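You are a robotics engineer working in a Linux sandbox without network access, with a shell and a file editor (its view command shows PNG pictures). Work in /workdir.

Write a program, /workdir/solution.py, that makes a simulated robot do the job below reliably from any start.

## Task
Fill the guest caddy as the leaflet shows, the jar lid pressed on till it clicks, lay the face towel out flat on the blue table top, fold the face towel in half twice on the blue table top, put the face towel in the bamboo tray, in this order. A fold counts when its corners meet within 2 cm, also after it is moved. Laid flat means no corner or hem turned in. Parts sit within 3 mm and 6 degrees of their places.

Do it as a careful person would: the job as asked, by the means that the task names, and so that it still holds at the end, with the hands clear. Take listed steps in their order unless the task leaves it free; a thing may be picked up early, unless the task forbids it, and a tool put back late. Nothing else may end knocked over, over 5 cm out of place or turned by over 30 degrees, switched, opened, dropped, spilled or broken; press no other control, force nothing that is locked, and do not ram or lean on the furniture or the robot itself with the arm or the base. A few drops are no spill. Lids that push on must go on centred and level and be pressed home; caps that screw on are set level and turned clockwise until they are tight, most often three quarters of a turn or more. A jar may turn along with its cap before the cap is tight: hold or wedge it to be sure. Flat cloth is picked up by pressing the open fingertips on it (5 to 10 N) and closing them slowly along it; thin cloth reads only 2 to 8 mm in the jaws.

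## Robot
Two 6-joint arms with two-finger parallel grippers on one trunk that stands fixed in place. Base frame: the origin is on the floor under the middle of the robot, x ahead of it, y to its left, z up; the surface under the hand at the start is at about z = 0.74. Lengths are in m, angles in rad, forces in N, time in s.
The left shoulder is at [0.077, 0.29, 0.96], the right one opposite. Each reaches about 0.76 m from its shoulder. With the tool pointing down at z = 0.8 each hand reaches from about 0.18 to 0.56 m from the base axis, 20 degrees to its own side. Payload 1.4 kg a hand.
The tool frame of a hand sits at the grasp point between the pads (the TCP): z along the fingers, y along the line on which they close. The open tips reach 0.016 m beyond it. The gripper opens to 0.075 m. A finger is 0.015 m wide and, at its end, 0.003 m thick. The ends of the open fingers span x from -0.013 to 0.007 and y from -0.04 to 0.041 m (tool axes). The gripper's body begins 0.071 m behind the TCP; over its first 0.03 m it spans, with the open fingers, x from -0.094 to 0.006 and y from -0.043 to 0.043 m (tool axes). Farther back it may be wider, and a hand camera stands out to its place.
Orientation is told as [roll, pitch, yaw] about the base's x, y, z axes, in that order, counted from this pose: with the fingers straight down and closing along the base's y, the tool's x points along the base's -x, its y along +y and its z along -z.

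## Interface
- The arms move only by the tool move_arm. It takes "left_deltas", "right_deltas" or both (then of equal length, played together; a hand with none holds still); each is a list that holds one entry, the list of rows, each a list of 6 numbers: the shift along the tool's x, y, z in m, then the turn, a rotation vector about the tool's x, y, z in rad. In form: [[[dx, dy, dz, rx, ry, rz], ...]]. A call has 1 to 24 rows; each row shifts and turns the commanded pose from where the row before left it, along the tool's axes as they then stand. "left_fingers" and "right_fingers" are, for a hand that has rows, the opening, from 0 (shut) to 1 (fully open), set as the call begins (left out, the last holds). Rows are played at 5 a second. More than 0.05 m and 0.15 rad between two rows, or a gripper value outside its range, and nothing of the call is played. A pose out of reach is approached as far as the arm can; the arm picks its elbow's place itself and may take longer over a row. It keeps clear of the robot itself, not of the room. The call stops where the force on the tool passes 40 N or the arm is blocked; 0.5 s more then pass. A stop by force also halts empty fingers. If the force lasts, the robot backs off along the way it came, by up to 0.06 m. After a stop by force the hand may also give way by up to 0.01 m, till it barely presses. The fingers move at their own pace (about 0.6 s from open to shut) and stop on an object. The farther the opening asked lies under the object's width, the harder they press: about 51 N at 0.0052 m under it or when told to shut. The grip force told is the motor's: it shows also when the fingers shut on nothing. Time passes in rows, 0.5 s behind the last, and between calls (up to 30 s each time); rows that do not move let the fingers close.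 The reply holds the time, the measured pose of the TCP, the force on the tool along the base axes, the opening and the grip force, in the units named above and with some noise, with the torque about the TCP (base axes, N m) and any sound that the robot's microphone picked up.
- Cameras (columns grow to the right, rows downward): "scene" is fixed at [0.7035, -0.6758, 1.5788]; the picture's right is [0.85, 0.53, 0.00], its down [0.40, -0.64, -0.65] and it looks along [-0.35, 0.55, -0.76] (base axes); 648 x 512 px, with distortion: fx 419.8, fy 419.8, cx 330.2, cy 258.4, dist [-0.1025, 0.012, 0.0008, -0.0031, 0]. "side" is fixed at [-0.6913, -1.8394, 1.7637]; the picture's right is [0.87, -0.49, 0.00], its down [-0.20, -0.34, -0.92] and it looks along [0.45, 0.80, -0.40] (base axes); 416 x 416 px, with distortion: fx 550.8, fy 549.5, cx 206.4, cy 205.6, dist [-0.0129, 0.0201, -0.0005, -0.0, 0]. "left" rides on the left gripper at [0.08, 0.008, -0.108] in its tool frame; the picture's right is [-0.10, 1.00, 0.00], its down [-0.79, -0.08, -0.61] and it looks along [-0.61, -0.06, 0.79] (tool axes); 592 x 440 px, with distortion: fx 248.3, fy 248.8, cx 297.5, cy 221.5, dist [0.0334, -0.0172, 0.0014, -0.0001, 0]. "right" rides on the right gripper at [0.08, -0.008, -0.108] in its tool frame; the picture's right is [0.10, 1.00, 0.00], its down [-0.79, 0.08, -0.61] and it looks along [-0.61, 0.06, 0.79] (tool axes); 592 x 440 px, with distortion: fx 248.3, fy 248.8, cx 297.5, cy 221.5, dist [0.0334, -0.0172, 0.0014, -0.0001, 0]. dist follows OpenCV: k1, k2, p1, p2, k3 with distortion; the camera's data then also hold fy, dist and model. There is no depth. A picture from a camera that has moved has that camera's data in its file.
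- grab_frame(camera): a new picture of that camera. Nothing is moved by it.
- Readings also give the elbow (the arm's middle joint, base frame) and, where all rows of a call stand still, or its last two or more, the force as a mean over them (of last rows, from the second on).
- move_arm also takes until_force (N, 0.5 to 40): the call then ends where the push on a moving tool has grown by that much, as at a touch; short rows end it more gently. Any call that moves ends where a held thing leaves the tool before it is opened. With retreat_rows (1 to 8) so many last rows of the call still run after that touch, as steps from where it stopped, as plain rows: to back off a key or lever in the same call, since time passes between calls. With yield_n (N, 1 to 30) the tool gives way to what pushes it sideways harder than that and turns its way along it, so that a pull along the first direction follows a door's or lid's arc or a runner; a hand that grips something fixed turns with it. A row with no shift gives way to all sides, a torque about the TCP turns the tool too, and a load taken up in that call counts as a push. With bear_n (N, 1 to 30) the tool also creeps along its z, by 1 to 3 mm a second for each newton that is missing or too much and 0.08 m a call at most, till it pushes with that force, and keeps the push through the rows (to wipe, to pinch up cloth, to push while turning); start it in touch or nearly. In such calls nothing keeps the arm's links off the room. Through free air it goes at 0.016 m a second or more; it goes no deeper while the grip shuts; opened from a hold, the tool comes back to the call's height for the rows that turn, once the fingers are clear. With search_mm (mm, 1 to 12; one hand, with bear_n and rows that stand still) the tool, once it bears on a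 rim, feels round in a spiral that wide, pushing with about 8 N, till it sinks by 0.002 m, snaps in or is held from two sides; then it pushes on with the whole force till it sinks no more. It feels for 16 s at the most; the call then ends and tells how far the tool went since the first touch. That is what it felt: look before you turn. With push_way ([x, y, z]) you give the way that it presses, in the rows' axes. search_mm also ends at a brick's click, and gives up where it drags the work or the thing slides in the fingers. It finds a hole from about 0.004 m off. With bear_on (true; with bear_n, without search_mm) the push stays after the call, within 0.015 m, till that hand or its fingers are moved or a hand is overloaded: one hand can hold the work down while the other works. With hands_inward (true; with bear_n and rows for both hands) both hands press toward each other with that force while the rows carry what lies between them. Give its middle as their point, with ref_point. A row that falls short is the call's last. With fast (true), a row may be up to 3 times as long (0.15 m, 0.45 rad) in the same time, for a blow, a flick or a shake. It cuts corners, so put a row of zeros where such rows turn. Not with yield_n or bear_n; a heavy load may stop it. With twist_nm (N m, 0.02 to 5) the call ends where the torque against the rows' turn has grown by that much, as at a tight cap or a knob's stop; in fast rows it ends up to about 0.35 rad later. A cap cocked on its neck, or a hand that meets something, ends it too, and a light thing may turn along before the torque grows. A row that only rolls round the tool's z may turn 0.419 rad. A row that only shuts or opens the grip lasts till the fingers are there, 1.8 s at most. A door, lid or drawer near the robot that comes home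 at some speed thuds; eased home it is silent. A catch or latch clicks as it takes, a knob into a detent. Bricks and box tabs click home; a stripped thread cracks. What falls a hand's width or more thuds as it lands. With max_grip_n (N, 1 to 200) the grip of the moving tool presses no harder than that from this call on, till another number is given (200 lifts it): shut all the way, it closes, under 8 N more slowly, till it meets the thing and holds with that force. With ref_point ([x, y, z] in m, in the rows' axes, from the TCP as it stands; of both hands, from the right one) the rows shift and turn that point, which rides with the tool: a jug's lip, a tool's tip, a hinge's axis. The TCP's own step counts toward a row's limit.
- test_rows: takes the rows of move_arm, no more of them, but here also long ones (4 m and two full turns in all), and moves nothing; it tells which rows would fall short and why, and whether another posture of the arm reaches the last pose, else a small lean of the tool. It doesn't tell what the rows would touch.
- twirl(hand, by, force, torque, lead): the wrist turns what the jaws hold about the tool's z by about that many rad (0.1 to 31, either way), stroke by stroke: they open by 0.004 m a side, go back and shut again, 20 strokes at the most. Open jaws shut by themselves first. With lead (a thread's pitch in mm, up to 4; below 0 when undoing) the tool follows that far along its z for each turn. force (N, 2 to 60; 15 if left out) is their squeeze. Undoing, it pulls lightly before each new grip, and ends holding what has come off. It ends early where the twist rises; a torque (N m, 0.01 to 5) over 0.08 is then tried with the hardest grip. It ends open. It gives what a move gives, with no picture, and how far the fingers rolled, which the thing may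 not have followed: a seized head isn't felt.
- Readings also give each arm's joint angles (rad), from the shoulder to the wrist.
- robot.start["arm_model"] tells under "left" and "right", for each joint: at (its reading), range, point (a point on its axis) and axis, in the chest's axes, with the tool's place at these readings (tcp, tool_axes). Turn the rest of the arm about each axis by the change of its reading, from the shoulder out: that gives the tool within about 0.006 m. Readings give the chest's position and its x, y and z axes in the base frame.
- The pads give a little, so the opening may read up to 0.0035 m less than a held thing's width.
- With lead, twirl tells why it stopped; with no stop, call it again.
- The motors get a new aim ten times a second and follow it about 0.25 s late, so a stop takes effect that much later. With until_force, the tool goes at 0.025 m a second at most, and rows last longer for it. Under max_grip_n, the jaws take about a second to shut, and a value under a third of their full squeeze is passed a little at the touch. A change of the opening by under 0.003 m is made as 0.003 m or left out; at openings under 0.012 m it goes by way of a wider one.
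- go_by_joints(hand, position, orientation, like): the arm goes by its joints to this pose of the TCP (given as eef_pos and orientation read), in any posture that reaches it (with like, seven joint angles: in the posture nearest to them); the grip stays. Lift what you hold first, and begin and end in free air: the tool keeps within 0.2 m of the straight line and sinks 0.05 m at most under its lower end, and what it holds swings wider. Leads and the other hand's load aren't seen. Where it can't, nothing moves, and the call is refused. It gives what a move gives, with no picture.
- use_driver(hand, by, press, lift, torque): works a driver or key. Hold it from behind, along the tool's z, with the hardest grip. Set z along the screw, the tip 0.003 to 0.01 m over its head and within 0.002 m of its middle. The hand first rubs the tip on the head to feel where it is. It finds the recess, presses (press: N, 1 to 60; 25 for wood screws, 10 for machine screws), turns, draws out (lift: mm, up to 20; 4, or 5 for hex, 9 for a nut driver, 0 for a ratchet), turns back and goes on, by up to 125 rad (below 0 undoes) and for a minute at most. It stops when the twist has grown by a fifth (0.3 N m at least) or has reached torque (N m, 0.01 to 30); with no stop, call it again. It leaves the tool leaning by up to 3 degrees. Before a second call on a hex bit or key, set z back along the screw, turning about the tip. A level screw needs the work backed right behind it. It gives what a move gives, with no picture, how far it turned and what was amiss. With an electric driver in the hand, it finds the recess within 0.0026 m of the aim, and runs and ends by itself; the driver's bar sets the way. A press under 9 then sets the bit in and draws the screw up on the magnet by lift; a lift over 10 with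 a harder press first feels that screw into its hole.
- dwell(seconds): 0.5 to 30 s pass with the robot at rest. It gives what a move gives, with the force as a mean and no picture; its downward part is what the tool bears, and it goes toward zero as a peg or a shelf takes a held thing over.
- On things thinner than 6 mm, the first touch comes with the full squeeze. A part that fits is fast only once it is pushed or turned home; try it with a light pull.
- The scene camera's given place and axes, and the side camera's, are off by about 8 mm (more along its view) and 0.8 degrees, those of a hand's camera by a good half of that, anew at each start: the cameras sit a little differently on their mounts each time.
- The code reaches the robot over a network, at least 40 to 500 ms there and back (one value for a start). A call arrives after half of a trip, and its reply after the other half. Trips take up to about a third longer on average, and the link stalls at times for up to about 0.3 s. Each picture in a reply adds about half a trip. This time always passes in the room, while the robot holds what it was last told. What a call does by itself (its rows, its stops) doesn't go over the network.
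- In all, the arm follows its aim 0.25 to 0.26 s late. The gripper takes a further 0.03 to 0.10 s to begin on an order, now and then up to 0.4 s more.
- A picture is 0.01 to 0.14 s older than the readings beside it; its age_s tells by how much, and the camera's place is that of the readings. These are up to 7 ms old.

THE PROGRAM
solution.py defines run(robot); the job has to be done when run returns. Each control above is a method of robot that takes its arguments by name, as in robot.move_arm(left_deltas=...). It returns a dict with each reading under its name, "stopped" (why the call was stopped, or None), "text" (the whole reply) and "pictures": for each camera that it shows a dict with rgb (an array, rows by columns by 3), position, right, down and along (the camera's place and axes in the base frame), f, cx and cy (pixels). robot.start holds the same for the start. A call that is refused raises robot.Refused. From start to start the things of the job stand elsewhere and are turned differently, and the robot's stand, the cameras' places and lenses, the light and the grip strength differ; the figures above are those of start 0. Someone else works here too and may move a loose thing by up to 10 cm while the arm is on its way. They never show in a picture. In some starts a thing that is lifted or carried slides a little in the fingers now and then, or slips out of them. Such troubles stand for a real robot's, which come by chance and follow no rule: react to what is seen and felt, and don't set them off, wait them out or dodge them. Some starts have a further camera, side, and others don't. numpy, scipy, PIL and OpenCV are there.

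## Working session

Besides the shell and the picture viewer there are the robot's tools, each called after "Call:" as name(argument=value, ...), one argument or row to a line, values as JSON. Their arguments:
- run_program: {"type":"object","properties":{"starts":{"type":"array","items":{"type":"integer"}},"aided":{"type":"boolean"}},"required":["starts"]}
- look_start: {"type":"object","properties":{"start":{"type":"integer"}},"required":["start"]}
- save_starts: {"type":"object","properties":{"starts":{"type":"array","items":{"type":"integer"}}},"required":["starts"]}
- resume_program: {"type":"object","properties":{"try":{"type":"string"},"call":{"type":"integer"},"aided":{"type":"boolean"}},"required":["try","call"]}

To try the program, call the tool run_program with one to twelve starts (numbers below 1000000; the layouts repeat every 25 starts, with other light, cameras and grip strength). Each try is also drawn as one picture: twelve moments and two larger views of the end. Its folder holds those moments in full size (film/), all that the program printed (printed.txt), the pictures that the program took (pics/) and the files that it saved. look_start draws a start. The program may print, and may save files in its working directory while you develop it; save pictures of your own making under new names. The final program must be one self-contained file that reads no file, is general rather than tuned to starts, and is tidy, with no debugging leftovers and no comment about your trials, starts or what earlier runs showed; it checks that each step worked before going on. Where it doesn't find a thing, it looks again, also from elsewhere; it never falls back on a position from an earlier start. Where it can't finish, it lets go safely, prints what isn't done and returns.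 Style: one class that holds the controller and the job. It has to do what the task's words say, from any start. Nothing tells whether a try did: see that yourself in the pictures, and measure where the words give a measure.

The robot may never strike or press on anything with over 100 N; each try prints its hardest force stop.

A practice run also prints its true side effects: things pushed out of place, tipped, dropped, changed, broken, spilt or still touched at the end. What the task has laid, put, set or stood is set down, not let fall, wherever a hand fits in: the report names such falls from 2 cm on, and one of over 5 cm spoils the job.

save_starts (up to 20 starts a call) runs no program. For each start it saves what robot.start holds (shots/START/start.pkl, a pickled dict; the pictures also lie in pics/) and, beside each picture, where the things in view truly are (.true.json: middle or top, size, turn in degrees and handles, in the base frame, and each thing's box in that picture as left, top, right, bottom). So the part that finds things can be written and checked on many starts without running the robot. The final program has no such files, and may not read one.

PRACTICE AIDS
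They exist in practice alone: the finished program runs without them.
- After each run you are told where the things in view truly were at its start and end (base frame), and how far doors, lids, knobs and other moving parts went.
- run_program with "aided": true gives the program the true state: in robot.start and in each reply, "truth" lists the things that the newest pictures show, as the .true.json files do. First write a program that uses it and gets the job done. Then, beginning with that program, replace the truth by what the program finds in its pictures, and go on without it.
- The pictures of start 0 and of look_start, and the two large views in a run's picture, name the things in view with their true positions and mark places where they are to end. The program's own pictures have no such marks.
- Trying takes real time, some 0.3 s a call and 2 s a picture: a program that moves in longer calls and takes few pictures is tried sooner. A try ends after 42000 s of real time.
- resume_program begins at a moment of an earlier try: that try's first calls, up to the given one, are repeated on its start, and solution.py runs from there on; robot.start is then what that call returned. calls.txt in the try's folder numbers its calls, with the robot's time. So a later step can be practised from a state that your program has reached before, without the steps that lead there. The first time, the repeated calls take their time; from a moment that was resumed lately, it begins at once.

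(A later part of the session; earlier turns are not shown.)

```bash
cd /workdir/dev; cat > g10.py <<'E'
# f2: where the f error comes from (all in the frame of the true hems after f1)
import re,glob,ast,sys,numpy as np
N=np.linalg.norm
def I(v): return str(np.round(v).astype(int).tolist()).replace(' ','')
for d in sorted(sum((glob.glob('/workdir/runs/%s_start*'%r) for r in sys.argv[1:]),[])):
    s=d.split('start')[-1]; c=None; o=None; v='S0/50'; S={}; near=[]
    for l in open(d+'/log.txt'):
        m=re.match(r'\[(\d+) \d+\] (\S+) (\[\[.*?\]\]) open (\S+) .*wide (\d+) \[(.*?)\] (.*)',l)
        if 'STEP f1' in l:
            k=np.argsort(np.arctan2(*(c-c.mean(0))[:,1::-1].T)); o=np.roll(k,-np.argmin(c[k,:2]@[1,-1]))[[1,2,3,0]]
        if 'VARIANT short' in l: v=l.split()[-1][3:]
        if '] see_towel' in l and '[[' in l: Q=np.array(ast.literal_eval(re.search(r'\[\[.*?\]\]',l)[0]),float)
        if 'STEP f2' in l: near=[]; half=Q
        if '] near right' in l: near.append(np.array(ast.literal_eval(re.search(r'right (\[.*?\])',l)[1]),float))
        if not m: continue
        c=np.array(ast.literal_eval(m[3]),float)
        if m[2]=='f1.end': E0=c[o,:2]; u=(E0[2]+E0[3]-E0[0]-E0[1]); u/=N(u); a=np.array([u[1],-u[0]])
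        if m[2].startswith('f2.'):
            tips=ast.literal_eval(m[7]); S[m[2][3:]]=((c[o,:2]-E0[0])@a,(np.array(tips[-1][:2])-E0[0])@a if tips else np.nan)
            if m[2]=='f2.end' and 'c3' in S and len(near)>1:
                f0=(E0-E0[0])@a
                print(s,v,'f0',I(f0),'seen',I([(near[0]-E0[0])@a,(near[-1]-E0[0])@a]),'crease',I((half[:2]-E0[0])@a),'hem',I((half[[3,2]]-E0[0])@a),'| s1',I(S['s1'][0][2:]),'tip',I(S['s1'][1]),'| c3',I(S['c3'][0]),'tip',I(S['c3'][1]),'| end',I(S['end'][0])); S={}
E
python g10.py 076 079 | sort -k2,2 -s
```

```text
581 S0/25 f0 [0,6,7,-1] seen [14,21] crease [-137,-135] hem [15,12] | s1 [9,5] tip -4 | c3 [9,15,17,11] tip -1 | end [7,13,11,6]
590 S0/25 f0 [0,21,16,5] seen [20,34] crease [-125,-113] hem [22,28] | s1 [15,16] tip 0 | c3 [11,33,29,23] tip 7 | end [10,34,33,18]
606 S0/25 f0 [0,3,4,-2] seen [12,17] crease [-136,-140] hem [12,11] | s1 [1,-1] tip -10 | c3 [12,16,5,3] tip -7 | end [11,15,10,7]
615 S0/25 f0 [0,2,4,-2] seen [13,18] crease [-143,-124] hem [11,12] | s1 [10,2] tip -2 | c3 [6,11,30,19] tip 14 | end [5,10,28,21]
615 S0/25 f0 [0,4,5,0] seen [18,21] crease [-135,-134] hem [15,13] | s1 [7,5] tip -4 | c3 [9,14,9,7] tip -4 | end [9,14,4,4]
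631 S0/25 f0 [0,6,6,0] seen [15,22] crease [-132,-126] hem [15,16] | s1 [11,3] tip -3 | c3 [4,11,22,13] tip 4 | end [2,8,14,7]
631 S0/25 f0 [0,7,6,1] seen [13,20] crease [-133,-132] hem [13,15] | s1 [3,2] tip -8 | c3 [4,13,10,6] tip -5 | end [5,13,8,2]
665 S0/25 f0 [0,6,3,3] seen [15,19] crease [-135,-133] hem [14,16] | s1 [1,6] tip -5 | c3 [9,15,6,41] tip -2 | end [9,15,15,42]
681 S0/25 f0 [0,6,7,-1] seen [17,17] crease [-136,-130] hem [14,11] | s1 [5,-3] tip -2 | c3 [4,11,14,24] tip 4 | end [4,11,21,25]
681 S0/25 f0 [0,10,7,2] seen [21,19] crease [-131,-127] hem [16,16] | s1 [8,6] tip 1 | c3 [6,16,14,11] tip 5 | end [5,14,14,9]
701 S0/25 f0 [0,8,6,2] seen [11,13] crease [-133,-138] hem [12,13] | s1 [-5,0] tip -17 | c3 [2,10,-7,-1] tip -20 | end [2,10,-2,-6]
506 S0/50 f0 [0,7,9,-2] seen [14,17] crease [-134,-134] hem [12,12] | s1 [-7,-9] tip -31 | c3 [4,11,6,1] tip -26 | end [0,8,19,2]
506 S0/50 f0 [0,10,8,2] seen [13,17] crease [-136,-125] hem [16,16] | s1 [6,-1] tip -33 | c3 [2,11,20,13] tip -24 | end [3,13,24,21]
515 S0/50 f0 [0,9,7,2] seen [16,21] crease [-132,-128] hem [13,19] | s1 [5,-8] tip -24 | c3 [6,14,12,5] tip -20 | end [6,14,15,11]
526 S0/50 f0 [0,9,7,1] seen [13,15] crease [-132,-128] hem [12,15] | s1 [0,-9] tip -40 | c3 [3,12,10,-8] tip -35 | end [0,10,10,8]
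526 S0/50 f0 [0,8,8,0] seen [14,15] crease [-133,-127] hem [15,14] | s1 [-4,-17] tip -45 | c3 [3,11,3,-12] tip -41 | end [2,10,4,2]
531 S0/50 f0 [0,8,13,-5] seen [14,14] crease [-126,-135] hem [15,11] | s1 [4,-15] tip -36 | c3 [1,8,7,-18] tip -42 | end [1,8,6,-13]
531 S0/50 f0 [0,5,5,0] seen [10,15] crease [-139,-128] hem [11,13] | s1 [4,-5] tip -37 | c3 [3,8,10,10] tip -22 | end [0,6,15,14]
531 S0/50 f0 [0,7,6,1] seen [15,18] crease [-132,-133] hem [14,13] | s1 [0,-17] tip -35 | c3 [3,9,4,-19] tip -33 | end [2,9,6,-2]
540 S0/50 f0 [0,5,7,-1] seen [14,15] crease [-138,-136] hem [14,11] | s1 [-3,-16] tip -28 | c3 [5,10,1,-18] tip -26 | end [5,10,9,-1]
551 S0/50 f0 [0,9,7,2] seen [10,16] crease [-134,-131] hem [10,18] | s1 [-2,-4] tip -42 | c3 [3,13,3,0] tip -40 | end [5,15,-5,3]
551 S0/50 f0 [0,7,6,1] seen [13,11] crease [-132,-139] hem [11,12] | s1 [7,-5] tip -33 | c3 [2,9,-2,-15] tip -39 | end [2,9,3,-7]
565 S0/50 f0 [0,7,5,2] seen [16,20] crease [-138,-133] hem [12,17] | s1 [2,-15] tip -24 | c3 [6,12,9,-16] tip -17 | end [6,13,14,14]
565 S0/50 f0 [0,9,8,0] seen [16,21] crease [-130,-133] hem [15,18] | s1 [3,-8] tip -22 | c3 [6,13,7,-12] tip -21 | end [4,13,16,3]
601 S0/50 f0 [0,14,10,3] seen [15,17] crease [-130,-127] hem [16,18] | s1 [-1,-13] tip -41 | c3 [2,17,7,-5] tip -39 | end [2,17,11,11]
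626 S0/50 f0 [0,6,6,-1] seen [11,12] crease [-137,-136] hem [12,11] | s1 [-7,-16] tip -46 | c3 [1,7,1,-10] tip -44 | end [1,7,2,0]
626 S0/50 f0 [0,5,8,-3] seen [14,11] crease [-132,-138] hem [14,10] | s1 [-11,-21] tip -45 | c3 [2,7,-8,-21] tip -47 | end [1,7,4,-1]
651 S0/50 f0 [0,8,6,2] seen [13,9] crease [-128,-140] hem [11,9] | s1 [-8,-10] tip -42 | c3 [1,10,-14,-19] tip -51 | end [1,10,-9,-3]
651 S0/50 f0 [0,7,6,0] seen [6,14] crease [-141,-127] hem [9,12] | s1 [1,-3] tip -43 | c3 [2,10,21,14] tip -32 | end [1,9,21,24]
676 S0/50 f0 [0,9,8,1] seen [13,13] crease [-133,-136] hem [11,14] | s1 [0,-4] tip -41 | c3 [2,10,0,-6] tip -43 | end [1,10,-6,-3]
556 S0/50 f0 [0,5,6,-1] seen [10,14] crease [-138,-130] hem [12,11] | s1 [8,-15] tip -36 | c3 [5,11,18,-4] tip -28 | end [5,11,17,12]
590 S0/50 f0 [0,17,10,7] seen [18,28] crease [-128,-117] hem [18,25] | s1 [0,-6] tip -19 | c3 [7,22,9,19] tip -12 | end [7,22,20,20]
606 S0/50 f0 [0,9,7,1] seen [11,14] crease [-140,-134] hem [11,13] | s1 [5,-7] tip -29 | c3 [3,11,11,1] tip -24 | end [3,11,16,7]
615 S0/50 f0 [0,3,3,0] seen [12,19] crease [-139,-132] hem [12,16] | s1 [-7,-14] tip -29 | c3 [6,8,2,23] tip -23 | end [6,8,16,23]
690 S0/50 f0 [0,9,7,2] seen [18,23] crease [-136,-130] hem [13,16] | s1 [1,-7] tip -23 | c3 [7,16,8,-18] tip -17 | end [7,17,14,12]
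690 S0/50 f0 [0,4,6,-2] seen [17,17] crease [-127,-133] hem [15,16] | s1 [9,1] tip -23 | c3 [8,11,1,-9] tip -32 | end [14,17,10,-2]
556 S4/25 f0 [0,6,5,1] seen [11,17] crease [-136,-131] hem [14,13] | s1 [2,-2] tip -17 | c3 [5,13,-5,4] tip -11 | end [5,12,9,5]
581 S4/25 f0 [0,6,6,0] seen [12,19] crease [-138,-135] hem [11,15] | s1 [0,-4] tip -14 | c3 [2,9,5,1] tip -11 | end [1,8,7,5]
640 S4/25 f0 [0,5,5,0] seen [9,16] crease [-139,-138] hem [10,11] | s1 [2,-4] tip -15 | c3 [7,12,2,-3] tip -14 | end [7,12,-3,-3]
656 S4/25 f0 [0,11,9,2] seen [13,21] crease [-132,-123] hem [15,16] | s1 [6,-1] tip -14 | c3 [2,15,15,8] tip -5 | end [-1,11,13,7]
656 S4/25 f0 [0,12,9,3] seen [14,20] crease [-131,-127] hem [15,19] | s1 [9,4] tip -10 | c3 [1,17,15,5] tip -4 | end [1,17,12,6]
690 S4/25 f0 [0,6,7,-1] seen [21,14] crease [-132,-131] hem [18,17] | s1 [7,-3] tip -6 | c3 [-1,4,2,-9] tip -11 | end [3,9,5,-2]
590 S4/50 f0 [0,6,5,2] seen [14,55] crease [-135,-132] hem [14,14] | s1 [-1,-2] tip -34 | c3 [8,14,2,0] tip -29 | end [9,14,8,9]
701 S4/50 f0 [0,8,5,3] seen [9,13] crease [-133,-134] hem [9,15] | s1 [11,7] tip -33 | c3 [3,10,15,11] tip -34 | end [2,10,17,16]
```

```bash
cd /workdir/dev; python g10.py 075 076 079 | python -c "
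import sys,re,ast,numpy as np
R=[]
for l in sys.stdin:
    v=[np.array(ast.literal_eval(x),float) for x in re.findall(r'\[.*?\]',l)]; t=[float(x) for x in re.findall(r'tip (-?\d+)',l)]
    f0,seen,cr,hem,s1,c3,end=v
    if abs(f0[1]-6)>9 or abs(end[3]-end[2])>25 or abs(seen[1]-seen[0])>25 or abs(t[1])>100: continue
    e=(end[2]+end[3]-end[0]-end[1])/2
    R.append([int(l.split()[0]),'/25' in l,e,t[1]-t[0],seen[1]-seen[0],cr[1]-cr[0],hem[1]-hem[0],t[0]-seen[0],end[0],end[2]-end[1],end[3]-end[0]])
R=np.array(R); np.set_printoptions(precision=2,suppress=True)
for name,M in (('50',R[R[:,1]==0]),('25',R[R[:,1]==1])):
    e=M[:,2]; print(name,len(M),'e',e.mean().round(1),e.std().round(1),'TL-TR',M[:,9].mean().round(1),M[:,9].std().round(1),'BL-BR',M[:,10].mean().round(1),M[:,10].std().round(1))
    for lab,x in dict(tip=M[:,3],seen=M[:,3]-M[:,4],crease=M[:,3]-M[:,5],hem=M[:,3]-M[:,6],both=M[:,3]-(M[:,6]+M[:,4])/2).items(): print('   ',lab,(e-x).mean().round(1),(e-x).std().round(1))
    X=np.c_[M[:,3:8],np.ones(len(M))]; k=np.linalg.lstsq(X,e,rcond=None)[0]; print('   fit',k,(e-X@k).std().round(1))
"
```

```text
50 37 e 2.2 8.9 TL-TR -0.6 9.6 BL-BR 5.1 10.7
    tip -0.9 5.3
    seen 1.5 7.1
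    crease 0.1 8.1
    hem 0.3 6.4
    both 0.9 6.6
   fit [ 1.28  0.44 -0.27 -0.17  0.24  8.79] 4.6
25 15 e 0.0 8.0 TL-TR -1.7 8.1 BL-BR 1.8 8.3
    tip -3.9 5.1
    seen 0.2 4.9
    crease -0.4 9.0
    hem -3.6 5.0
    both -1.7 4.6
   fit [ 1.46 -0.84  0.13 -0.11  0.18  1.34] 3.4
```

```bash
cd /workdir/dev; python - <<'E'
from lib import *
for r,n in (('079_start590',235),('079_start615',451),('079_start640',311),('079_start690',103)):
    D=run_log(r); print(r)
    for i in range(n-3,n+1):
        nm,kw,rr=D['calls'][i]
        if nm=='move_arm': print('  ',i+1,len(kw.get('right_deltas',[[]])[0]),np.round(rr['right_eef_pos'],3).tolist(),np.round(rr['right_orientation'],2).tolist(),np.round(rr['right_joint angles'],2).tolist(),np.round(rr['right_wrist_force']).tolist(),(rr['stopped'] or '')[:50])
print(D['start']['arm_model']['right'])
E
sed -n 1,130p ../src/55_move.py
```

```text
079_start590
   233 5 [0.51, -0.154, 0.732] [0.52, -0.38, 1.02] [0.18, 1.56, 0.0, 0.27, 1.5, 0.97, -1.0] [2.0, 0.0, -0.0] 
   235 17 [0.415, -0.129, 0.942] [0.29, -0.37, 1.13] [0.33, 0.55, 0.0, 1.28, 1.26, 1.11, -0.84] [-5.0, -1.0, -3.0] stopped in row 17 (right hand): the arm was blocke
   236 19 [0.334, -0.147, 0.789] [0.01, -0.01, 1.24] [0.59, 0.53, 0.0, 1.96, 0.65, 1.56, -0.65] [3.0, 4.0, 4.0] 
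079_start615
   450 2 [0.531, -0.137, 0.774] [0.45, -0.35, 0.88] [0.21, 1.48, 0.0, 0.26, 1.44, 1.01, -0.76] [1.0, 1.0, 7.0] 
   451 14 [0.587, -0.171, 0.83] [0.19, -0.71, 1.02] [0.1, 1.03, 0.0, 0.94, 0.86, 0.9, -0.88] [-6.0, 0.0, -3.0] stopped in row 14 (right hand): the arm was blocke
   452 2 [0.581, -0.172, 0.824] [0.21, -0.7, 1.0] [0.1, 1.03, 0.0, 0.97, 0.85, 0.89, -0.88] [-8.0, 0.0, -2.0] stopped in row 2 (right hand): the arm was blocked
079_start640
   309 3 [0.466, -0.101, 0.77] [0.35, -0.09, 0.98] [0.39, 1.23, 0.0, 0.76, 1.28, 1.23, -0.63] [7.0, 2.0, 5.0] 
   310 3 [0.454, -0.1, 0.742] [0.55, -0.07, 0.95] [0.35, 1.54, 0.0, 0.3, 1.57, 1.08, -0.69] [2.0, 0.0, 3.0] 
   311 5 [0.501, -0.085, 0.762] [0.41, -0.25, 0.98] [0.35, 1.48, 0.0, 0.29, 1.43, 1.1, -0.7] [-3.0, 0.0, 3.0] stopped in row 2 (right hand): the arm was blocked
079_start690
   101 5 [0.499, -0.127, 0.73] [0.51, -0.24, 0.92] [0.25, 1.54, 0.0, 0.33, 1.44, 1.03, -0.78] [5.0, 1.0, -1.0] 
   103 16 [0.412, -0.089, 0.932] [0.27, -0.22, 1.01] [0.46, 0.66, 0.0, 1.13, 1.3, 1.23, -0.57] [-4.0, -1.0, -3.0] stopped in row 16 (right hand): the arm was blocke
   104 16 [0.329, -0.148, 0.786] [0.03, 0.01, 1.08] [0.57, 0.55, 0.0, 1.95, 0.67, 1.55, -0.51] [2.0, 2.0, 3.0] 
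{'at': [0.82275, 0.40352, 0.0, 1.41494, 1.34739, 1.58197, 0.81786], 'range': [[-2.58309, 3.01942], [-1.53589, 2.05949], [0.0, 0.0], [0.03491, 3.05433], [-1.53589, 1.53589], [0.03491, 3.10669], [-2.05949, 2.05949]], 'point': [[0.06, -0.3, -0.0409], [0.0736, -0.2853, 0.0], [0.0736, -0.2853, 0.0], [0.1441, -0.2093, 0.2428], [0.3157, -0.0244, 0.2409], [0.3413, 0.0032, 0.166], [0.3142, -0.0267, 0.1316]], 'axis': [[0.0, 0.0, 1.0], [-0.733, 0.6802, 0.0], [0.0, 0.0, 0.0], [-0.733, 0.6802, 0.0], [-0.733, 0.6802, 0.0], [-0.68, -0.7328, 0.0243], [-0.0083, -0.0255, -0.9996]], 'slides': [False, False, False, False, False, False, False], 'tcp': [0.2691, -0.0302, 0.0011], 'tool_axes': [[-1.0, -0.0049, 0.0084], [-0.0051, 0.9997, -0.0254], [-0.0083, -0.0255, -0.9996]]}

    # ------------------------------------------------------------------------ moving

    def play(self, aims, fingers=None, **options):
        """Takes the hands' aims through lists of joint angles, one row each; tells of a stop."""
        aims = {hand: np.array([self.aims[hand], *angles]) for hand, angles in aims.items()}
        while True:
            rows = {hand: self.rows(hand, angles) for hand, angles in aims.items()}
            long = np.any([(norm(r[:, :3]) > 0.048) | (norm(r[:, 3:]) > 0.145)
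                           for r in rows.values()], 0)
            if not long.any():
                break
            i = np.flatnonzero(long)
            aims = {hand: np.insert(q, i + 1, (q[i] + q[i + 1]) / 2, 0) for hand, q in aims.items()}
        for hand, opening in (fingers or {}).items():
            options[hand + "_fingers"] = float(np.clip(opening / OPENING, 0.0, 1.0))
        for first in range(0, len(long), 24):
            for hand in aims:
                options[hand + "_deltas"] = [rows[hand][first:first + 24].tolist()]
            self.reading = self.robot.move_arm(**options)
            self.heard.append(self.reading.get("heard", ""))
            stop = self.reading["stopped"] or next(
                (key for key in self.reading if "out of reach" in key), None)
            for hand in aims:
                self.aims[hand] = aims[hand][:first + 25][-1]
                if stop or "bear_n" in options:
                    self.aims[hand] = self.angles(hand)
                    self.adrift.add(hand)
            if stop:
                break
        return stop

    def rows(self, hand, angles):
        poses = [forward(self.arms[hand], q)[:2] for q in angles]
        return np.array([[*(p2 - p1) @ axes1, *rotvec(axes1.T @ axes2)]
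                         for (p1, axes1), (p2, axes2) in zip(poses, poses[1:])])

    def force(self, hand):
        return np.array(self.reading.get(hand + "_mean force", self.reading[hand + "_wrist_force"]))

    def route(self, hand, poses, counts):
        """Joint angles along even arcs round the shoulder through true poses, in so many steps."""
        arm, angles = self.true_arm(hand), [self.angles(hand)]
        for (p, axes), count in zip(poses, counts):
            begin, (end, miss) = angles[-1], reach(arm, p, axes, 0.02)
            if miss > 0.004:
                raise Trouble(f"the {hand} hand cannot reach {np.round(p, 3)}")
            here, there = (forward(arm, q)[0] - arm.points[0] for q in (begin, end))
            swing = wrap(heading(there) - heading(here))
            for share in np.arange(1, count + 1) / count:
                q = begin + share * (end - begin)
                offset = yawed(share * swing) @ (here + share * (there @ yawed(swing) - here))
                angles.append(inverse(arm, arm.points[0] + offset, forward(arm, q)[1], q, 0.02)[0])
        return np.array(angles)

    def routes(self, paths, step):
        """Routes of equal length for hands that move together."""
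        counts = []
        for hand, poses in paths.items():
            stops = [self.pose(hand), *poses]
            counts.append([max(1.0, norm(p2 - p1) / step, norm(rotvec(axes2 @ axes1.T)) / 0.12)
                           for (p1, axes1), (p2, axes2) in zip(stops, stops[1:])])
        counts = np.ceil(np.max(counts, 0) - 1e-3).astype(int)
        return {hand: self.route(hand, poses, counts) for hand, poses in paths.items()}

    def lead(self, hand, angles):
        """How far the aim has to be ahead of the joints, for their friction, at each of the angles.
        It begins with how far it is ahead now."""
        most = self.lag[hand]
        leads = [np.clip(self.aims[hand] - self.sag[hand] - angles[0], -most, most)]
        for step in np.diff(angles, axis=0):
            leads.append(np.clip(leads[-1] + 4 * step, -most, most))
        return np.array(leads)

    def move(self, paths, step=0.035, press=0.0, rest=0, **options):
        """Moves hands through their lists of true poses.

        With press they then push down with that force; rest adds rows that stand still.
        """
        routes, leads, aims = self.routes(paths, step), {}, {}
        for hand, angles in routes.items():
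            leads[hand] = self.lead(hand, angles)
            aims[hand] = list(angles + self.sag[hand] + leads[hand])[1:]
            if press:
                push = self.give(hand, angles[-1], -press * UP)
                aims[hand] += [aims[hand][-1] + push * share for share in (0.34, 0.67, 1.0)]
            aims[hand] += aims[hand][-1:] * rest
        stop = self.play(aims, **options)
        if not stop and not press and "bear_n" not in options:
            for hand, angles in routes.items():
                self.learn_joints(hand, angles, leads[hand][-1])
        return stop

    def learn_joints(self, hand, angles, lead):
        """Learns from where a free move has ended how the joints sag and lag; or, after a stop,
        where the robot's aim lies."""
        short = angles[-1] - self.angles(hand)
        if hand in self.adrift:
            self.aims[hand] = self.aims[hand] - short
            self.adrift.remove(hand)
            return
        sliding = (np.abs(lead) > 0.95 * self.lag[hand]) & (np.abs(angles[-1] - angles[0]) > 0.01)
        short = np.clip(short, -0.01, 0.01) * sliding
        self.sag[hand] = self.sag[hand] + 0.2 * short
        self.lag[hand] = np.clip(self.lag[hand] + 0.1 * short * np.sign(lead), 0.5 * LAG, 1.6 * LAG)

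    def give(self, hand, q, force):
        """How far the aim has to lie beyond the joints for the tool to push with a force."""
        tcp, _, *joints = forward(self.arms[hand], q)
        return force @ jacobian(tcp, *joints)[3:] / STIFFNESS

    def settle(self, hand, pose, within=0.001, tries=3):
        """Nudges a free hand till its readings put it at the pose."""
        for _ in range(tries):
            p, axes = self.pose(hand)
            if norm((pose[0] - p) * [1, 1, 0.5]) < within and norm(rotvec(pose[1] @ axes.T)) < 0.02:
                break
            q = self.angles(hand)
            wanted = inverse(self.true_arm(hand), *pose, q)[0]
            before, after = self.lead(hand, [q, wanted])
            change = wanted - q + 0.7 * (after - before)
            self.play({hand: [self.aims[hand] + share * change for share in (0.7, 1.0, 1.0)]})

    def go(self, hand, *poses, opening=None, **options):
        fingers = None if opening is None else {hand: opening}
        return self.move({hand: poses}, fingers=fingers, **options)

    def grip(self, openings, rows=3, **options):
        """Opens or shuts fingers while the hands stand still."""
        return self.play({hand: [self.aims[hand]] * rows for hand in openings}, openings, **options)
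```

```bash
cd /workdir/dev; python - <<'E'
import glob,re,ast,numpy as np
N=np.linalg.norm
for d in sorted(glob.glob('/workdir/runs/079_start*')):
    on=0
    for l in open(d+'/log.txt'):
        if '] CARRY' in l: on='diag' in l; tag=l[:l.index(']')+1]+l[l.index("'roll'"):][:12]; b=''
        if on and 'TROUBLE' in l: on=0
        if on and 'tray.s1' in l: b=l[l.rindex('[['):].strip()
        if on and '] see_towel' in l:
            on=0; m=re.search(r'\[\[.*?\]\]',l)
            if m:
                Q=np.array(ast.literal_eval(m[0])); print(d[-3:],tag,l[:l.index(' ')],Q.tolist(),'diag',int(N(Q[0]-Q[2])),int(N(Q[1]-Q[3])),l[l.index('sides'):l.index('hems')])
E
```

```text
556 [463 902]'roll': 0.3, [483 [[335, 4], [354, -139], [498, -121], [483, 32]] diag 205 214 sides [144, 145, 154, 150] missing [5, 2, 5, 8] misfit 5 rag [9, 9, 11] 
640 [276 680]'roll': 0.5, [301 [[319, 0], [353, -141], [495, -119], [468, 31]] diag 212 206 sides [145, 143, 153, 152] missing [9, 1, 5, 9] misfit 7 rag [5, 9, 14] 
656 [114 230]'roll': 0.5, [137 [[347, 12], [358, -134], [507, -131], [498, 24]] diag 214 211 sides [146, 149, 155, 152] missing [9, 3, 8, 11] misfit 8 rag [6, 15, 16] 
656 [337 646]'roll': 0.3, [360 [[328, 18], [338, -135], [485, -128], [486, 19]] diag 214 213 sides [153, 147, 147, 157] missing [9, 3, 6, 10] misfit 7 rag [7, 11, 15] 
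681 [167 333]'roll': 0.5, [193 [[347, 24], [325, -119], [485, -140], [499, 13]] diag 214 218 sides [145, 161, 153, 153] missing [6, 5, 10, 6] misfit 7 rag [8, 28, 10] 
681 [194 378]'roll': 0.3, [220 [[338, 22], [318, -121], [479, -139], [491, 14]] diag 214 219 sides [144, 161, 154, 153] missing [5, 5, 12, 6] misfit 9 rag [9, 33, 9] 
681 [417 812]'roll': 0.3, [437 [[343, 21], [339, -129], [487, -135], [485, 31]] diag 212 216 sides [150, 147, 166, 142] missing [7, 6, 9, 10] misfit 10 rag [14, 12, 21] 
701 [114 237]'roll': 0.3, [134 [[339, -126], [336, -272], [484, -284], [488, -130]] diag 214 208 sides [146, 148, 153, 149] missing [7, 3, 7, 5] misfit 5 rag [8, 12, 9] 
701 [135 273]'roll': 0.3, [155 [[340, -139], [340, -285], [488, -285], [488, -134]] diag 207 211 sides [146, 148, 151, 148] missing [7, 5, 6, 6] misfit 5 rag [11, 11, 9] 
701 [156 308]'roll': 0.5, [176 [[342, -135], [335, -281], [482, -286], [490, -134]] diag 205 213 sides [146, 148, 152, 148] missing [6, 6, 6, 7] misfit 5 rag [16, 11, 10] 
701 [454 952]'roll': 0.5, [480 [[320, -136], [350, -291], [493, -273], [437, -84]] diag 220 224 sides [158, 144, 197, 128] missing [11, 2, 14, 14] misfit 11 rag [7, 18, 15] 
```

```bash
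cd /workdir; sed -n 1,138p src/57_plan.py; grep -n "^def reach" -A28 src/37_body.py; grep -n "PITCHES" src/*.py | head -3
```

```text
    # ------------------------------------------------------------------------ choosing poses

    def solids(self, *but):
        return [solid_of(name, thing) for name, thing in self.things.items()
                if name not in but and name not in self.held] + [self.leaflet] * bool(self.leaflet)

    def reaches(self, hand, *poses, opening=OPENING):
        """Whether the arm takes these poses with something to spare."""
        arm = self.true_arm(hand)
        for p, axes in poses:
            if norm(p - 0.22 * axes[:, 2] - arm.points[1]) > 0.56:
                return False
            q, miss = reach(arm, p, axes, 0.08)
            if (miss > 5e-4 or body_gap(self.arms[hand], q, opening) < 0.0
                    or inverse(arm, p + 0.012 * unit(p - arm.points[1]), axes, q, 0.08)[1] > 5e-4):
                return False
        return True

    def room(self, hand, pose, opening, rise, solids):
        """The gap that a hand keeps on its way down to a pose; -1 where it cannot get there."""
        poses = [raised(pose, height) for height in {0.0, rise / 2, rise}]
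        least = min(gaps(hand_points(*pose, opening), solids).min() for pose in poses)
        return least if least > 0 and self.reaches(hand, *poses, opening=opening) else -1.0

    def apart(self, poses, opening=OPENING):
        return arms_gap(self.arms, {hand: reach(self.true_arm(hand), *poses[hand])[0]
                                    for hand in HANDS}, opening)

    def bearing(self, hand, p):
        return heading(at(p, 0.0) - self.arms[hand].points[0])

    def lifted(self, hand, pose, level):
        """The pose raised to a level, and drawn in or out as far as the arm needs for that."""
        p, axes = pose
        inward = unit(at(self.arms[hand].points[0] - p, 0.0))
        for pull in sorted(np.arange(-0.08, 0.2, 0.02), key=abs):
            high = at(p, max(p[2], level)) + pull * inward, axes
            if self.reaches(hand, high):
                return high
        return pose

    def leeway(self, paths, opening):
        """By how much moving hands keep farther from things than they should; below 0 if not."""
        routes = self.routes(paths, 0.02)
        arms = {hand: self.true_arm(hand) for hand in HANDS}
        angles, solids, table = {hand: self.angles(hand) for hand in HANDS}, self.solids(), []
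        solids += [self.heap] * bool(self.heap) + [TOP] * bool(self.held)
        for stage in zip(*routes.values()):
            angles.update(zip(routes, stage))
            row = [[arms_gap(self.arms, angles, opening) + 0.01]]
            for hand in routes:
                p, axes, joints, _ = forward(arms[hand], angles[hand])
                points = [hand_points(p, axes, opening)] + [
                    (np.vstack(SHAPES[name].bodies) @ grip.axes.T + grip.p) @ axes.T + p
                    for name, grip in self.held.items() if grip.hand == hand]
                row += [[body_gap(self.arms[hand], angles[hand], opening) + 0.01],
                        gaps(np.vstack(points), solids), gaps(joints[3:], solids) - 0.04]
            table.append(np.concatenate(row))
        wanted = np.minimum(0.02, np.minimum(table[0], table[-1]) - 0.004)
        return (np.array(table) - wanted).min()

    def ways(self, goals):
        """Paths to the goals, the lowest first; a part is rather carried round things than over."""
        yield {hand: [goal] for hand, goal in goals.items()}
        if self.held and list(goals) == ["left"]:
            (p, axes), (end, end_axes) = self.pose("left"), goals["left"]
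            aside = at(turned_left(unit((end - p)[:2])), 0.0)
            for shift, share in product((0.0, 0.05, -0.05, 0.1, -0.1), (0.7, 0.5, 0.3, 0.0)):
                spot = p + share * (end - p) + shift * aside
                turned = rot(share * rotvec(end_axes @ axes.T)) @ axes
                via = [(at(spot, z), turned) for z in (p[2], max(p[2], end[2]))]
                if spot[0] > self.near_edge() + 0.03 and self.reaches("left", *via):
                    yield {"left": [*via, goals["left"]]}
        for level in np.arange(0.8, 1.01, 0.02) if self.held else (0.82, 0.86, 0.9, 0.95, 1.0):
            yield {hand: [self.lifted(hand, pose, level) for pose in (self.pose(hand), goal)] + [goal]
                   for hand, goal in goals.items()}

    def near_edge(self):
        return max(self.table_front or 0.0, STAND.half[0] - 0.02)

    def travel(self, goals, opening=None):
        """Takes hands to their poses by the lowest way that is clear."""
        fingers = None if opening is None else dict.fromkeys(goals, opening)
        width = opening or max(self.reading[hand + "_opening"] for hand in goals)
        for _ in range(2):
            ways = []
            for paths in self.ways(goals):
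                ways.append((self.leeway(paths, width), paths))
                if ways[-1][0] >= 0:
                    break
            leeway, paths = max(ways, key=lambda way: way[0])
            if leeway < -0.012 and len(goals) > 1:
                self.park("left")
                self.travel({"right": goals["right"]}, opening)
                return self.travel({"left": goals["left"]}, opening)
            if leeway < -0.012:
                raise Trouble("no clear way for the " + " and ".join(goals) + " hand")
            stop = self.move(paths, 0.02 if self.held else 0.035, fingers=fingers)
            if not stop or all(norm(self.pose(hand)[0] - goals[hand][0]) < 0.012 for hand in goals):
                return
            if "out of reach" not in stop:
                break
        raise Trouble(stop)

    def vantage(self, hand, points):
        """A pose from which the hand's camera shows most of the points, steeply and from near."""
        place, camera = self.cameras[hand]
        shoulder = self.arms[hand].points[0]
        facing, poses, costs = self.bearing(hand, points.mean(0)), [], []
        spots = np.array([at(shoulder + far * yawed(facing + swing)[:, 0], z) for far, swing, z in product(
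            np.arange(0.2, 0.56, 0.04), (-0.6, -0.3, 0.0, 0.3, 0.6), (0.92, 0.96, 1.0, 1.04, 1.08))])
        for yaw, pitch in product(np.arange(-1.6, 1.61, 0.4), (-0.15, 0.0, 0.15, 0.3, 0.45)):
            axes = tool_axes(facing + yaw, pitch)
            eyes = spots + axes @ place
            rays = points - eyes[:, None]
            x, y, depth = np.moveaxis(rays @ axes @ camera.T, -1, 0)
            x, y = np.abs(x) / np.maximum(depth, 0.01), y / np.maximum(depth, 0.01)
            shown = (x < 1.1) & (np.abs(y) < 0.82) & ((y < -0.15) | (x > np.minimum(0.55 + 0.75 * y, 0.8)))
            cost = 3 * (1 - shown.mean(1)) + (norm(rays[..., :2]) / -rays[..., 2]).mean(1) \
                + norm(rays).mean(1)
            poses += [(spot, axes) for spot in spots]
            costs += list(np.where(eyes[:, 0] > STAND.half[0] + 0.01, cost, np.inf))
        return next(poses[i] for i in np.argsort(costs)
                    if self.room(hand, poses[i], OPENING, 0.0, self.solids()) > 0.025)

    def rest_pose(self, hand):
        return np.array([0.29, SIDE[hand] * 0.42, 0.99]), tool_axes(SIDE[hand] * 0.3, 0.05)

    def park(self, *hands):
        """Takes empty hands out to their own sides."""
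        goals = {hand: self.rest_pose(hand) for hand in hands
                 if norm(self.pose(hand)[0] - self.rest_pose(hand)[0]) > 0.03}
        if goals:
            if arms_gap(self.arms, {hand: self.angles(hand) for hand in HANDS}, OPENING) < 0.025:
                self.move({hand: [self.lifted(hand, (p + [0.0, SIDE[hand] * 0.03, 0.02], axes), 0.0)]
                           for hand in HANDS for p, axes in [self.pose(hand)]}, step=0.015)
            self.travel(goals, OPENING)
src/50_core.py:24:PITCHES = (0.0, 0.15, 0.3, 0.45, 0.6, 0.7, -0.2, -0.4, -0.6)
src/65_parts.py:54:            for pitch in PITCHES:
src/70_towel.py:82:    def spot(self, hand, corners, tip, yaw, roll=0.0, opening=PINCH, pitches=PITCHES, but=()):
```

```bash
cd /workdir; cp -r src dev/src_079; cd dev; python - <<'E'
from ed import edit
import os; os.chdir('/workdir')
edit('src/70_towel.py',
('''    def scoop(self, corner, inward, along, layers):''','''    def let_slip(''','''    def scoop(self, corner, inward, along, layers):
        """The right hand takes all layers at an edge, so far along it from a corner.  It leans, so
        that one finger slides under them from outside as the other comes down on them.  Gives the
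        hand's yaw and pitch, and the way from the corner to the fingers."""
        hand, stages = "right", SCOOPS[layers]
        sign = np.sign(wrap(heading(inward) - self.bearing(hand, corner.xy + along)))
        yaw = heading(sign * inward) - np.pi / 2

        def pose_in(stage, pitch):
            _, roll, depth, height = stage
            return tip_at(at(corner.xy + along + depth * inward, TABLE + height),
                          tool_axes(yaw, pitch, sign * roll))

        pitches = [pitch for pitch in PITCHES
                   if self.reaches(hand, raised(pose_in(stages[-1], pitch), -0.02), opening=0.03)]
        opening, roll, depth, height = stages[0]
        spot = self.spot(hand, [corner], at(corner.xy + along + depth * inward, TABLE + height),
                         yaw, sign * roll, opening, pitches, ["tray"])
        if spot is None:
            raise Trouble("no way to take the towel's edge")
        self.park("left")
        self.sight({hand: spot}, partial(square_corner, z=TABLE + 0.002 + layers * LAYER / 2), OPENING)
        self.press_on({hand: pose_of(spot)}, opening, 7.0, 0.004 + layers * LAYER)
        corner = spot.corners[0]
        for stage in stages[1:]:
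            q = reach(self.true_arm(hand), *pose_in(stage, spot.attitude[1]))[0]
            way = q + self.give(hand, q, -7.0 * UP) - self.aims[hand]
            shares = [0.5, 1.0, 1.0] if stage[0] else [0.4, 0.8, 1.0, 1.0, 1.0]
            stop = self.play({hand: self.aims[hand] + np.outer(shares, way)}, {hand: stage[0]},
                             max_grip_n=50.0)
            if stop and SLIPPED not in stop:   # loose cloth may come and go between open fingers
                break
        if stop or not self.holds_cloth(hand, layers):
            self.let_slip({hand: -stage[2] * inward}, 0.8 * opening)
            raise Trouble(stop or "missed a layer of the towel")
        return spot.attitude[:2], self.tip(hand)[:2] - corner.xy

'''),
('''        span = norm(self.tip("left") - self.tip("right"))
        crease, ahead''','''        tips = np.array([self.tip(hand)[:2] for hand in HANDS])
        span, skew = norm(tips[0] - tips[1]), unit(flat[2] + flat[3] - flat[0] - flat[1]) @ across
        tips = tips.mean(0) + (tips - tips.mean(0)) @ yawed(skew + ASKEW)[:2, :2].T
        crease, ahead'''),
('''        lines = swung([self.tip(hand) for hand in HANDS],
                      [line[0] for line in along((0.235, 0.0)).values()], (0.0, 0.0, 0.3, 0.65, 1.0))
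''','''        lines = swung(tips, [line[0] for line in along((0.235, 0.0)).values()],
                      (0.0, 0.0, 0.3, 0.65, 1.0))
'''),
('''unit(half[0] - half[1])
        ahead = -turned_left(left)
        attitude, grip = self.scoop(half[3], -left, -0.05 * ahead, 2)
''','''unit(half[3] - half[2])
        ahead = -turned_left(left)
        attitude, grip = self.scoop(corners_of(half)[3], -left, -ALONG * ahead, 2)
'''),
('''    def put_in_tray(self, quarter, square):''','''    def in_place(''','''    def put_in_tray(self, quarter, square):
        """Lifts the folded towel by its four corners, which keeps them together, and draws it out
        in the tray from the far left to the near right."""
        hand, above = "right", self.things["tray"].p + [-0.07, 0.0, 0.22]
        self.travel({hand: self.lifted(hand, (above, tool_axes(0.0, 0.1)), 0.0)}, OPENING)
        if "tray" not in self.look(hand).landmarks:
            del self.things["tray"]
            self.find(["tray"], [hand])
        tray, corner = self.things["tray"], corners_of(quarter)[2]
        back = yawed(wrap(heading(tray.axes[:, 0]), np.pi / 2) + np.pi / 4)[:2, 0]
        (yaw, pitch), grip = self.scoop(corner, corner.inward, np.zeros(2), 4)
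        hanging = DIAGONAL - grip @ corner.inward
        end = tray.p[:2] + (DIAGONAL / 2 - hanging) * back
        self.carry({hand: [self.tip(hand) + at(far * corner.inward, height) for far, height in
                           ((0.02, 0.06), (0.07, hanging + 0.01), (0.09, hanging + 0.06))]},
                   {hand: np.array([yaw, pitch, 0.22])}, 0.015)

        def lead(stations, step, **options):
            if not self.holds_cloth(hand, 4):
                raise Trouble("a layer of the towel has slipped out")
            self.carry({hand: [at(end + share * hanging * back, TABLE + height)
                               for share, height in stations]},
                       {hand: np.array([heading(back) - np.pi / 2, 0.0, PUT_ROLL])}, step, **options)

        lead([(1.08, hanging + 0.06)], 0.02, rest=3)
        lead([(1.08, hanging + 0.03), (0.84, 0.92 * hanging), (0.37, 0.48 * hanging), (0.12, 0.035),
              (0.0, 0.027)], 0.012)
        self.let_slip({hand: -0.04 * back}, 0.055)
        return tray.p[:2] + 0.17 * SQUARE

'''))
edit('src/35_cloth.py',
('''PUT_ROLL = 0.5
''','''PUT_ROLL = 0.3
ASKEW = 0.1
DIAGONAL = 0.212        # of the folded towel
'''),
('''ALONG = 0.06            # how far from its hems the folded towel is held''','''ALONG = 0.05            # how far from its hems the doubled towel is held'''),
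('''          4: ((0.07, 0.19, 0.026, 0.0066), (0.045, 0.31, 0.039, 0.007), (0.028, 0.52, 0.049, 0.007),
              (0.0, 0.52, 0.057, 0.01))}''','''          4: ((0.07, 0.19, 0.032, 0.0066), (0.045, 0.31, 0.045, 0.007), (0.028, 0.52, 0.055, 0.007),
              (0.0, 0.52, 0.063, 0.01))}'''))
E
cat ed.py; python t_dry.py 1 2 3 5 6 7 12 14 15 17 18 19 21 22 2>&1 | grep -v fold_once | cut -c1-170
```

```text
def edit(p,*pairs):
    p='/workdir/'+p; s=open(p).read()
    for pr in pairs:
        if len(pr)==2:
            assert s.count(pr[0])>=1,(p,pr[0]); s=s.replace(*pr)
        else:
            a=s.index(pr[0]); b=s.index(pr[1],a+1) if pr[1] else len(s); s=s[:a]+pr[2]+s[b:]
    open(p,'w').write(s)
1 front 0.255 near [0.29 0.  ] [ 0.29 -0.29]
    fold_agai r p0.15 r p0.15 [0.75] gap 0.300 rows 67 cpu 1.2
    put_in_tr r p0.0 r p0.0 r1:0.1 r2:0.1 [0.30] gap 0.467 rows 101 cpu 1.7
    <lambda> r p0.0 r p0.0 gap 0.505 rows 11 cpu 0.3
2 front 0.255 near [0.29 0.1 ] [ 0.29 -0.2 ]
    fold_agai r p0.3 r p0.3 [0.75] gap 0.205 rows 70 cpu 1.5
    put_in_tr r p0.15 r p0.15 r1:0.1 r2:0.1 [0.30] gap 0.404 rows 104 cpu 1.9
    <lambda> r p0.0 r p0.0 gap 0.505 rows 11 cpu 0.3
3 front 0.155 near [0.3  0.09] [ 0.27 -0.2 ]
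    fold_agai r p0.45 r p0.45 [0.85] gap 0.163 rows 71 cpu 1.5
    put_in_tr r p0.45 r p0.45 [0.30] gap 0.386 rows 105 cpu 2.0
    <lambda> r p0.0 r p0.0 gap 0.505 rows 11 cpu 0.3
5 front 0.305 near [0.34 0.1 ] [ 0.34 -0.2 ]
    fold_agai r p0.45 r p0.45 [0.75] gap 0.210 rows 70 cpu 1.6
    put_in_tr r p0.3 r p0.3 r2:0.2 [0.30] gap 0.419 rows 106 cpu 2.1
    <lambda> r p0.0 r p0.0 gap 0.505 rows 11 cpu 0.4
6 front 0.205 near [0.23 0.15] [ 0.23 -0.15]
    fold_agai r p0.45 r p0.45 [0.75] gap 0.163 rows 71 cpu 1.4
    put_in_tr r p0.45 r p0.45 [0.30] gap 0.386 rows 106 cpu 1.8
    <lambda> r p0.0 r p0.0 gap 0.505 rows 11 cpu 0.3
7 front 0.205 near [ 0.24 -0.05] [ 0.24 -0.35]
    fold_agai r p0.0 r p0.0 [0.75] r3:0.1 gap 0.335 rows 66 cpu 1.2
    put_in_tr r p0.0 r p0.0 r1:0.1 r2:0.1 [0.30] gap 0.491 rows 102 cpu 1.6
    <lambda> r p0.0 r p0.0 gap 0.506 rows 11 cpu 0.3
12 front 0.205 near [0.24 0.15] [ 0.24 -0.15]
    fold_agai r p0.45 r p0.45 [0.75] gap 0.164 rows 71 cpu 1.3
    put_in_tr r p0.45 r p0.45 [0.30] gap 0.386 rows 106 cpu 1.7
    <lambda> r p0.0 r p0.0 gap 0.505 rows 11 cpu 0.3
14 front 0.255 near [ 0.29 -0.05] [ 0.29 -0.34]
    fold_agai r p0.0 r p0.0 [0.75] r3:0.1 gap 0.335 rows 66 cpu 1.2
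    put_in_tr r p0.0 r p0.0 r1:0.1 r2:0.2 [0.30] gap 0.491 rows 103 cpu 1.7
    <lambda> r p0.0 r p0.0 gap 0.505 rows 11 cpu 0.3
15 front 0.155 near [0.28 0.11] [ 0.28 -0.18]
    fold_agai r p0.45 r p0.45 [0.85] gap 0.163 rows 71 cpu 1.3
    put_in_tr r p0.45 r p0.45 [0.30] gap 0.386 rows 105 cpu 1.8
    <lambda> r p0.0 r p0.0 gap 0.505 rows 11 cpu 0.3
17 front 0.155 near [0.28 0.01] [ 0.28 -0.29]
    fold_agai r p0.15 r p0.15 [0.75] gap 0.260 rows 69 cpu 1.2
    put_in_tr r p0.0 r p0.0 r1:0.1 [0.30] gap 0.431 rows 101 cpu 1.6
    <lambda> r p0.0 r p0.0 gap 0.505 rows 11 cpu 0.3
18 front 0.155 near [ 0.28 -0.04] [ 0.28 -0.34]
    fold_agai r p0.15 r p0.15 [0.75] gap 0.300 rows 67 cpu 1.2
    put_in_tr r p0.0 r p0.0 r1:0.1 [0.30] gap 0.467 rows 100 cpu 1.6
    <lambda> r p0.0 r p0.0 gap 0.505 rows 11 cpu 0.3
19 front 0.305 near [ 0.34 -0.05] [ 0.34 -0.34]
    fold_agai r p0.0 r p0.0 [0.75] r3:0.1 gap 0.348 rows 67 cpu 1.2
    put_in_tr r p0.15 r p0.15 r2:0.4 [0.30] r4:0.1 gap 0.493 rows 106 cpu 2.0
    <lambda> r p0.15 r p0.15 gap 0.505 rows 11 cpu 0.4
21 front 0.255 near [0.29 0.15] [ 0.29 -0.15]
    fold_agai r p0.45 r p0.45 [0.75] gap 0.163 rows 71 cpu 1.4
    put_in_tr r p0.45 r p0.45 [0.30] gap 0.386 rows 107 cpu 1.7
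    <lambda> r p0.0 r p0.0 gap 0.505 rows 11 cpu 0.3
22 front 0.305 near [0.34 0.  ] [ 0.34 -0.29]
    fold_agai r p0.15 r p0.15 [0.75] gap 0.313 rows 68 cpu 1.2
    put_in_tr r p0.0 r p0.0 r1:0.1 r2:0.3 [0.30] gap 0.477 rows 104 cpu 1.8
    <lambda> r p0.0 r p0.0 gap 0.505 rows 11 cpu 0.3
```

```bash
cd /workdir/dev; python - <<'E'
from ed import edit
edit('src/70_towel.py',
('''np.array([heading(back) - np.pi / 2, 0.0, PUT_ROLL])''','''np.array([heading(back) - np.pi / 2, pitch, PUT_ROLL])'''),
('''(0.09, hanging + 0.06))]},''','''(0.09, hanging + 0.07))]},'''),
('''        lead([(1.08, hanging + 0.06)], 0.02, rest=3)
        lead([(1.08, hanging + 0.03), (0.84,''','''        lead([(1.05, hanging + 0.07)], 0.02, rest=3)
        lead([(1.05, hanging + 0.03), (0.84,'''))
E
cat > x33.py <<'E'
# towel cycles with variants; the gates are only logged, and the truth decides what goes on
T_END = 950
RNG = [None]
def pick(*v): return v[RNG[0].integers(len(v))]
def true_w(J):
    c = tw(J); return 1.0 if c is None else norm(c[:, None, :2] - c[:, :2]).max()
_see2 = GuestCaddyJob.see_towel
def see_towel(J, *a):
    if _T[0] > T_END + 130 * (STEP[0] in ('f1', 'f2', 'tray')): raise SystemError('limit')
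    return _see2(J, *a)
_f1, _f2, _pit, _gap, _scoop = (getattr(GuestCaddyJob, n) for n in ('fold_once', 'fold_again', 'put_in_tray', 'layer_gap', 'scoop'))
S2 = dict(S0=(SCOOPS[2], 0.017), S4=(((.066, .18, .024, .006), (.045, .31, .038, .007), (.026, .52, .049, .0065), (0, .52, .056, .008)), 0.032))
def fold_once(J, *a):
    global ASKEW
    ASKEW = pick(*ASKEWS); log('VARIANT slant', ASKEW); return _f1(J, *a)
def fold_again(J, *a):
    global SHORT, ALONG
    name, ALONG = pick(*SECONDS); SCOOPS[2], SHORT = S2[name]
    log('VARIANT short', '...%s/%d' % (name, ALONG * 1000)); return _f2(J, *a)
def put_in_tray(J, *a):
    global PUT_ROLL
    PUT_ROLL = pick(*ROLLS); log('VARIANT roll', PUT_ROLL); return _pit(J, *a)
def scoop(J, corner, inward, *a):
    r = _scoop(J, corner, inward, *a); log('BITE', im([r[1] @ inward, r[1] @ turned_left(inward)]), 'pitch', r[0][1]); return r
def layer_gap(J, q, lie):
    g = _gap(J, q, lie); w = true_w(J); log('GAP', 'tray' if lie is STORED else 'table', im(g), im(norm(g)), 'true', im(w))
    return np.array([0.0 if w < .03 else 1.0, 0.0])
_nc = neat_corners
def neat_corners(cloth, lie, slack=0.0):
    return _nc(cloth, lie, slack + ({id(FLAT): 0.001}.get(id(lie), 0.005) if inspect.stack()[1].function == 'do_towel' else 0.0))
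for _n in ('see_towel', 'fold_once', 'fold_again', 'put_in_tray', 'layer_gap', 'scoop'): setattr(GuestCaddyJob, _n, globals()[_n])
ASKEWS, SECONDS, ROLLS = (.05, .1, .2), (('S0', .05), ('S0', .062), ('S4', .05)), (.3,)
def main(robot):
    n = start_number(robot); LIMIT[0] = 100; RNG[0] = np.random.default_rng(n)
    if n % 25 in (1, 6, 15):
        J = towel_job(robot)
    else:
        J = GuestCaddyJob(robot); J.look_around()
        for name in SEATS: J.seat_part(name)
        log('PARTS', [n + in_seat(J, n)[1:] for n in SEATS])
    while True:
        J.do_towel(); rel(J, 'END')
        if _T[0] > T_END - 150: break
        with suppress(Trouble):
            cloth = J.see_towel(J.things['tray'].p[:2] + 0.17 * SQUARE, STORED.level)
            J.shake_out(cloth, J.towel_place(), cloth.middle + [0.1, 0.1], DEEP)
    J.park(*HANDS)
run = tapped(main)
E
python t_dry.py 1 3 5 6 15 19 21 2>&1 | grep  "put_in" | cut -c1-170; cd ..; dev/build.sh dev/spy.py dev/xw.py dev/x33.py
```

```text
    put_in_tr r p0.0 r p0.0 r1:0.1 r2:0.2 [0.30] gap 0.467 rows 102 cpu 2.0
    put_in_tr r p0.45 r p0.45 [0.30] r4:0.3 gap 0.387 rows 104 cpu 1.9
    put_in_tr r p0.3 r p0.3 [0.30] gap 0.419 rows 104 cpu 1.9
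    put_in_tr r p0.45 r p0.45 [0.30] gap 0.387 rows 105 cpu 1.7
    put_in_tr r p0.45 r p0.45 [0.30] r4:0.3 gap 0.387 rows 104 cpu 2.1
    put_in_tr r p0.15 r p0.15 r2:0.2 [0.30] gap 0.493 rows 104 cpu 2.2
    put_in_tr r p0.45 r p0.45 [0.30] gap 0.387 rows 106 cpu 2.1
2738 solution.py
```

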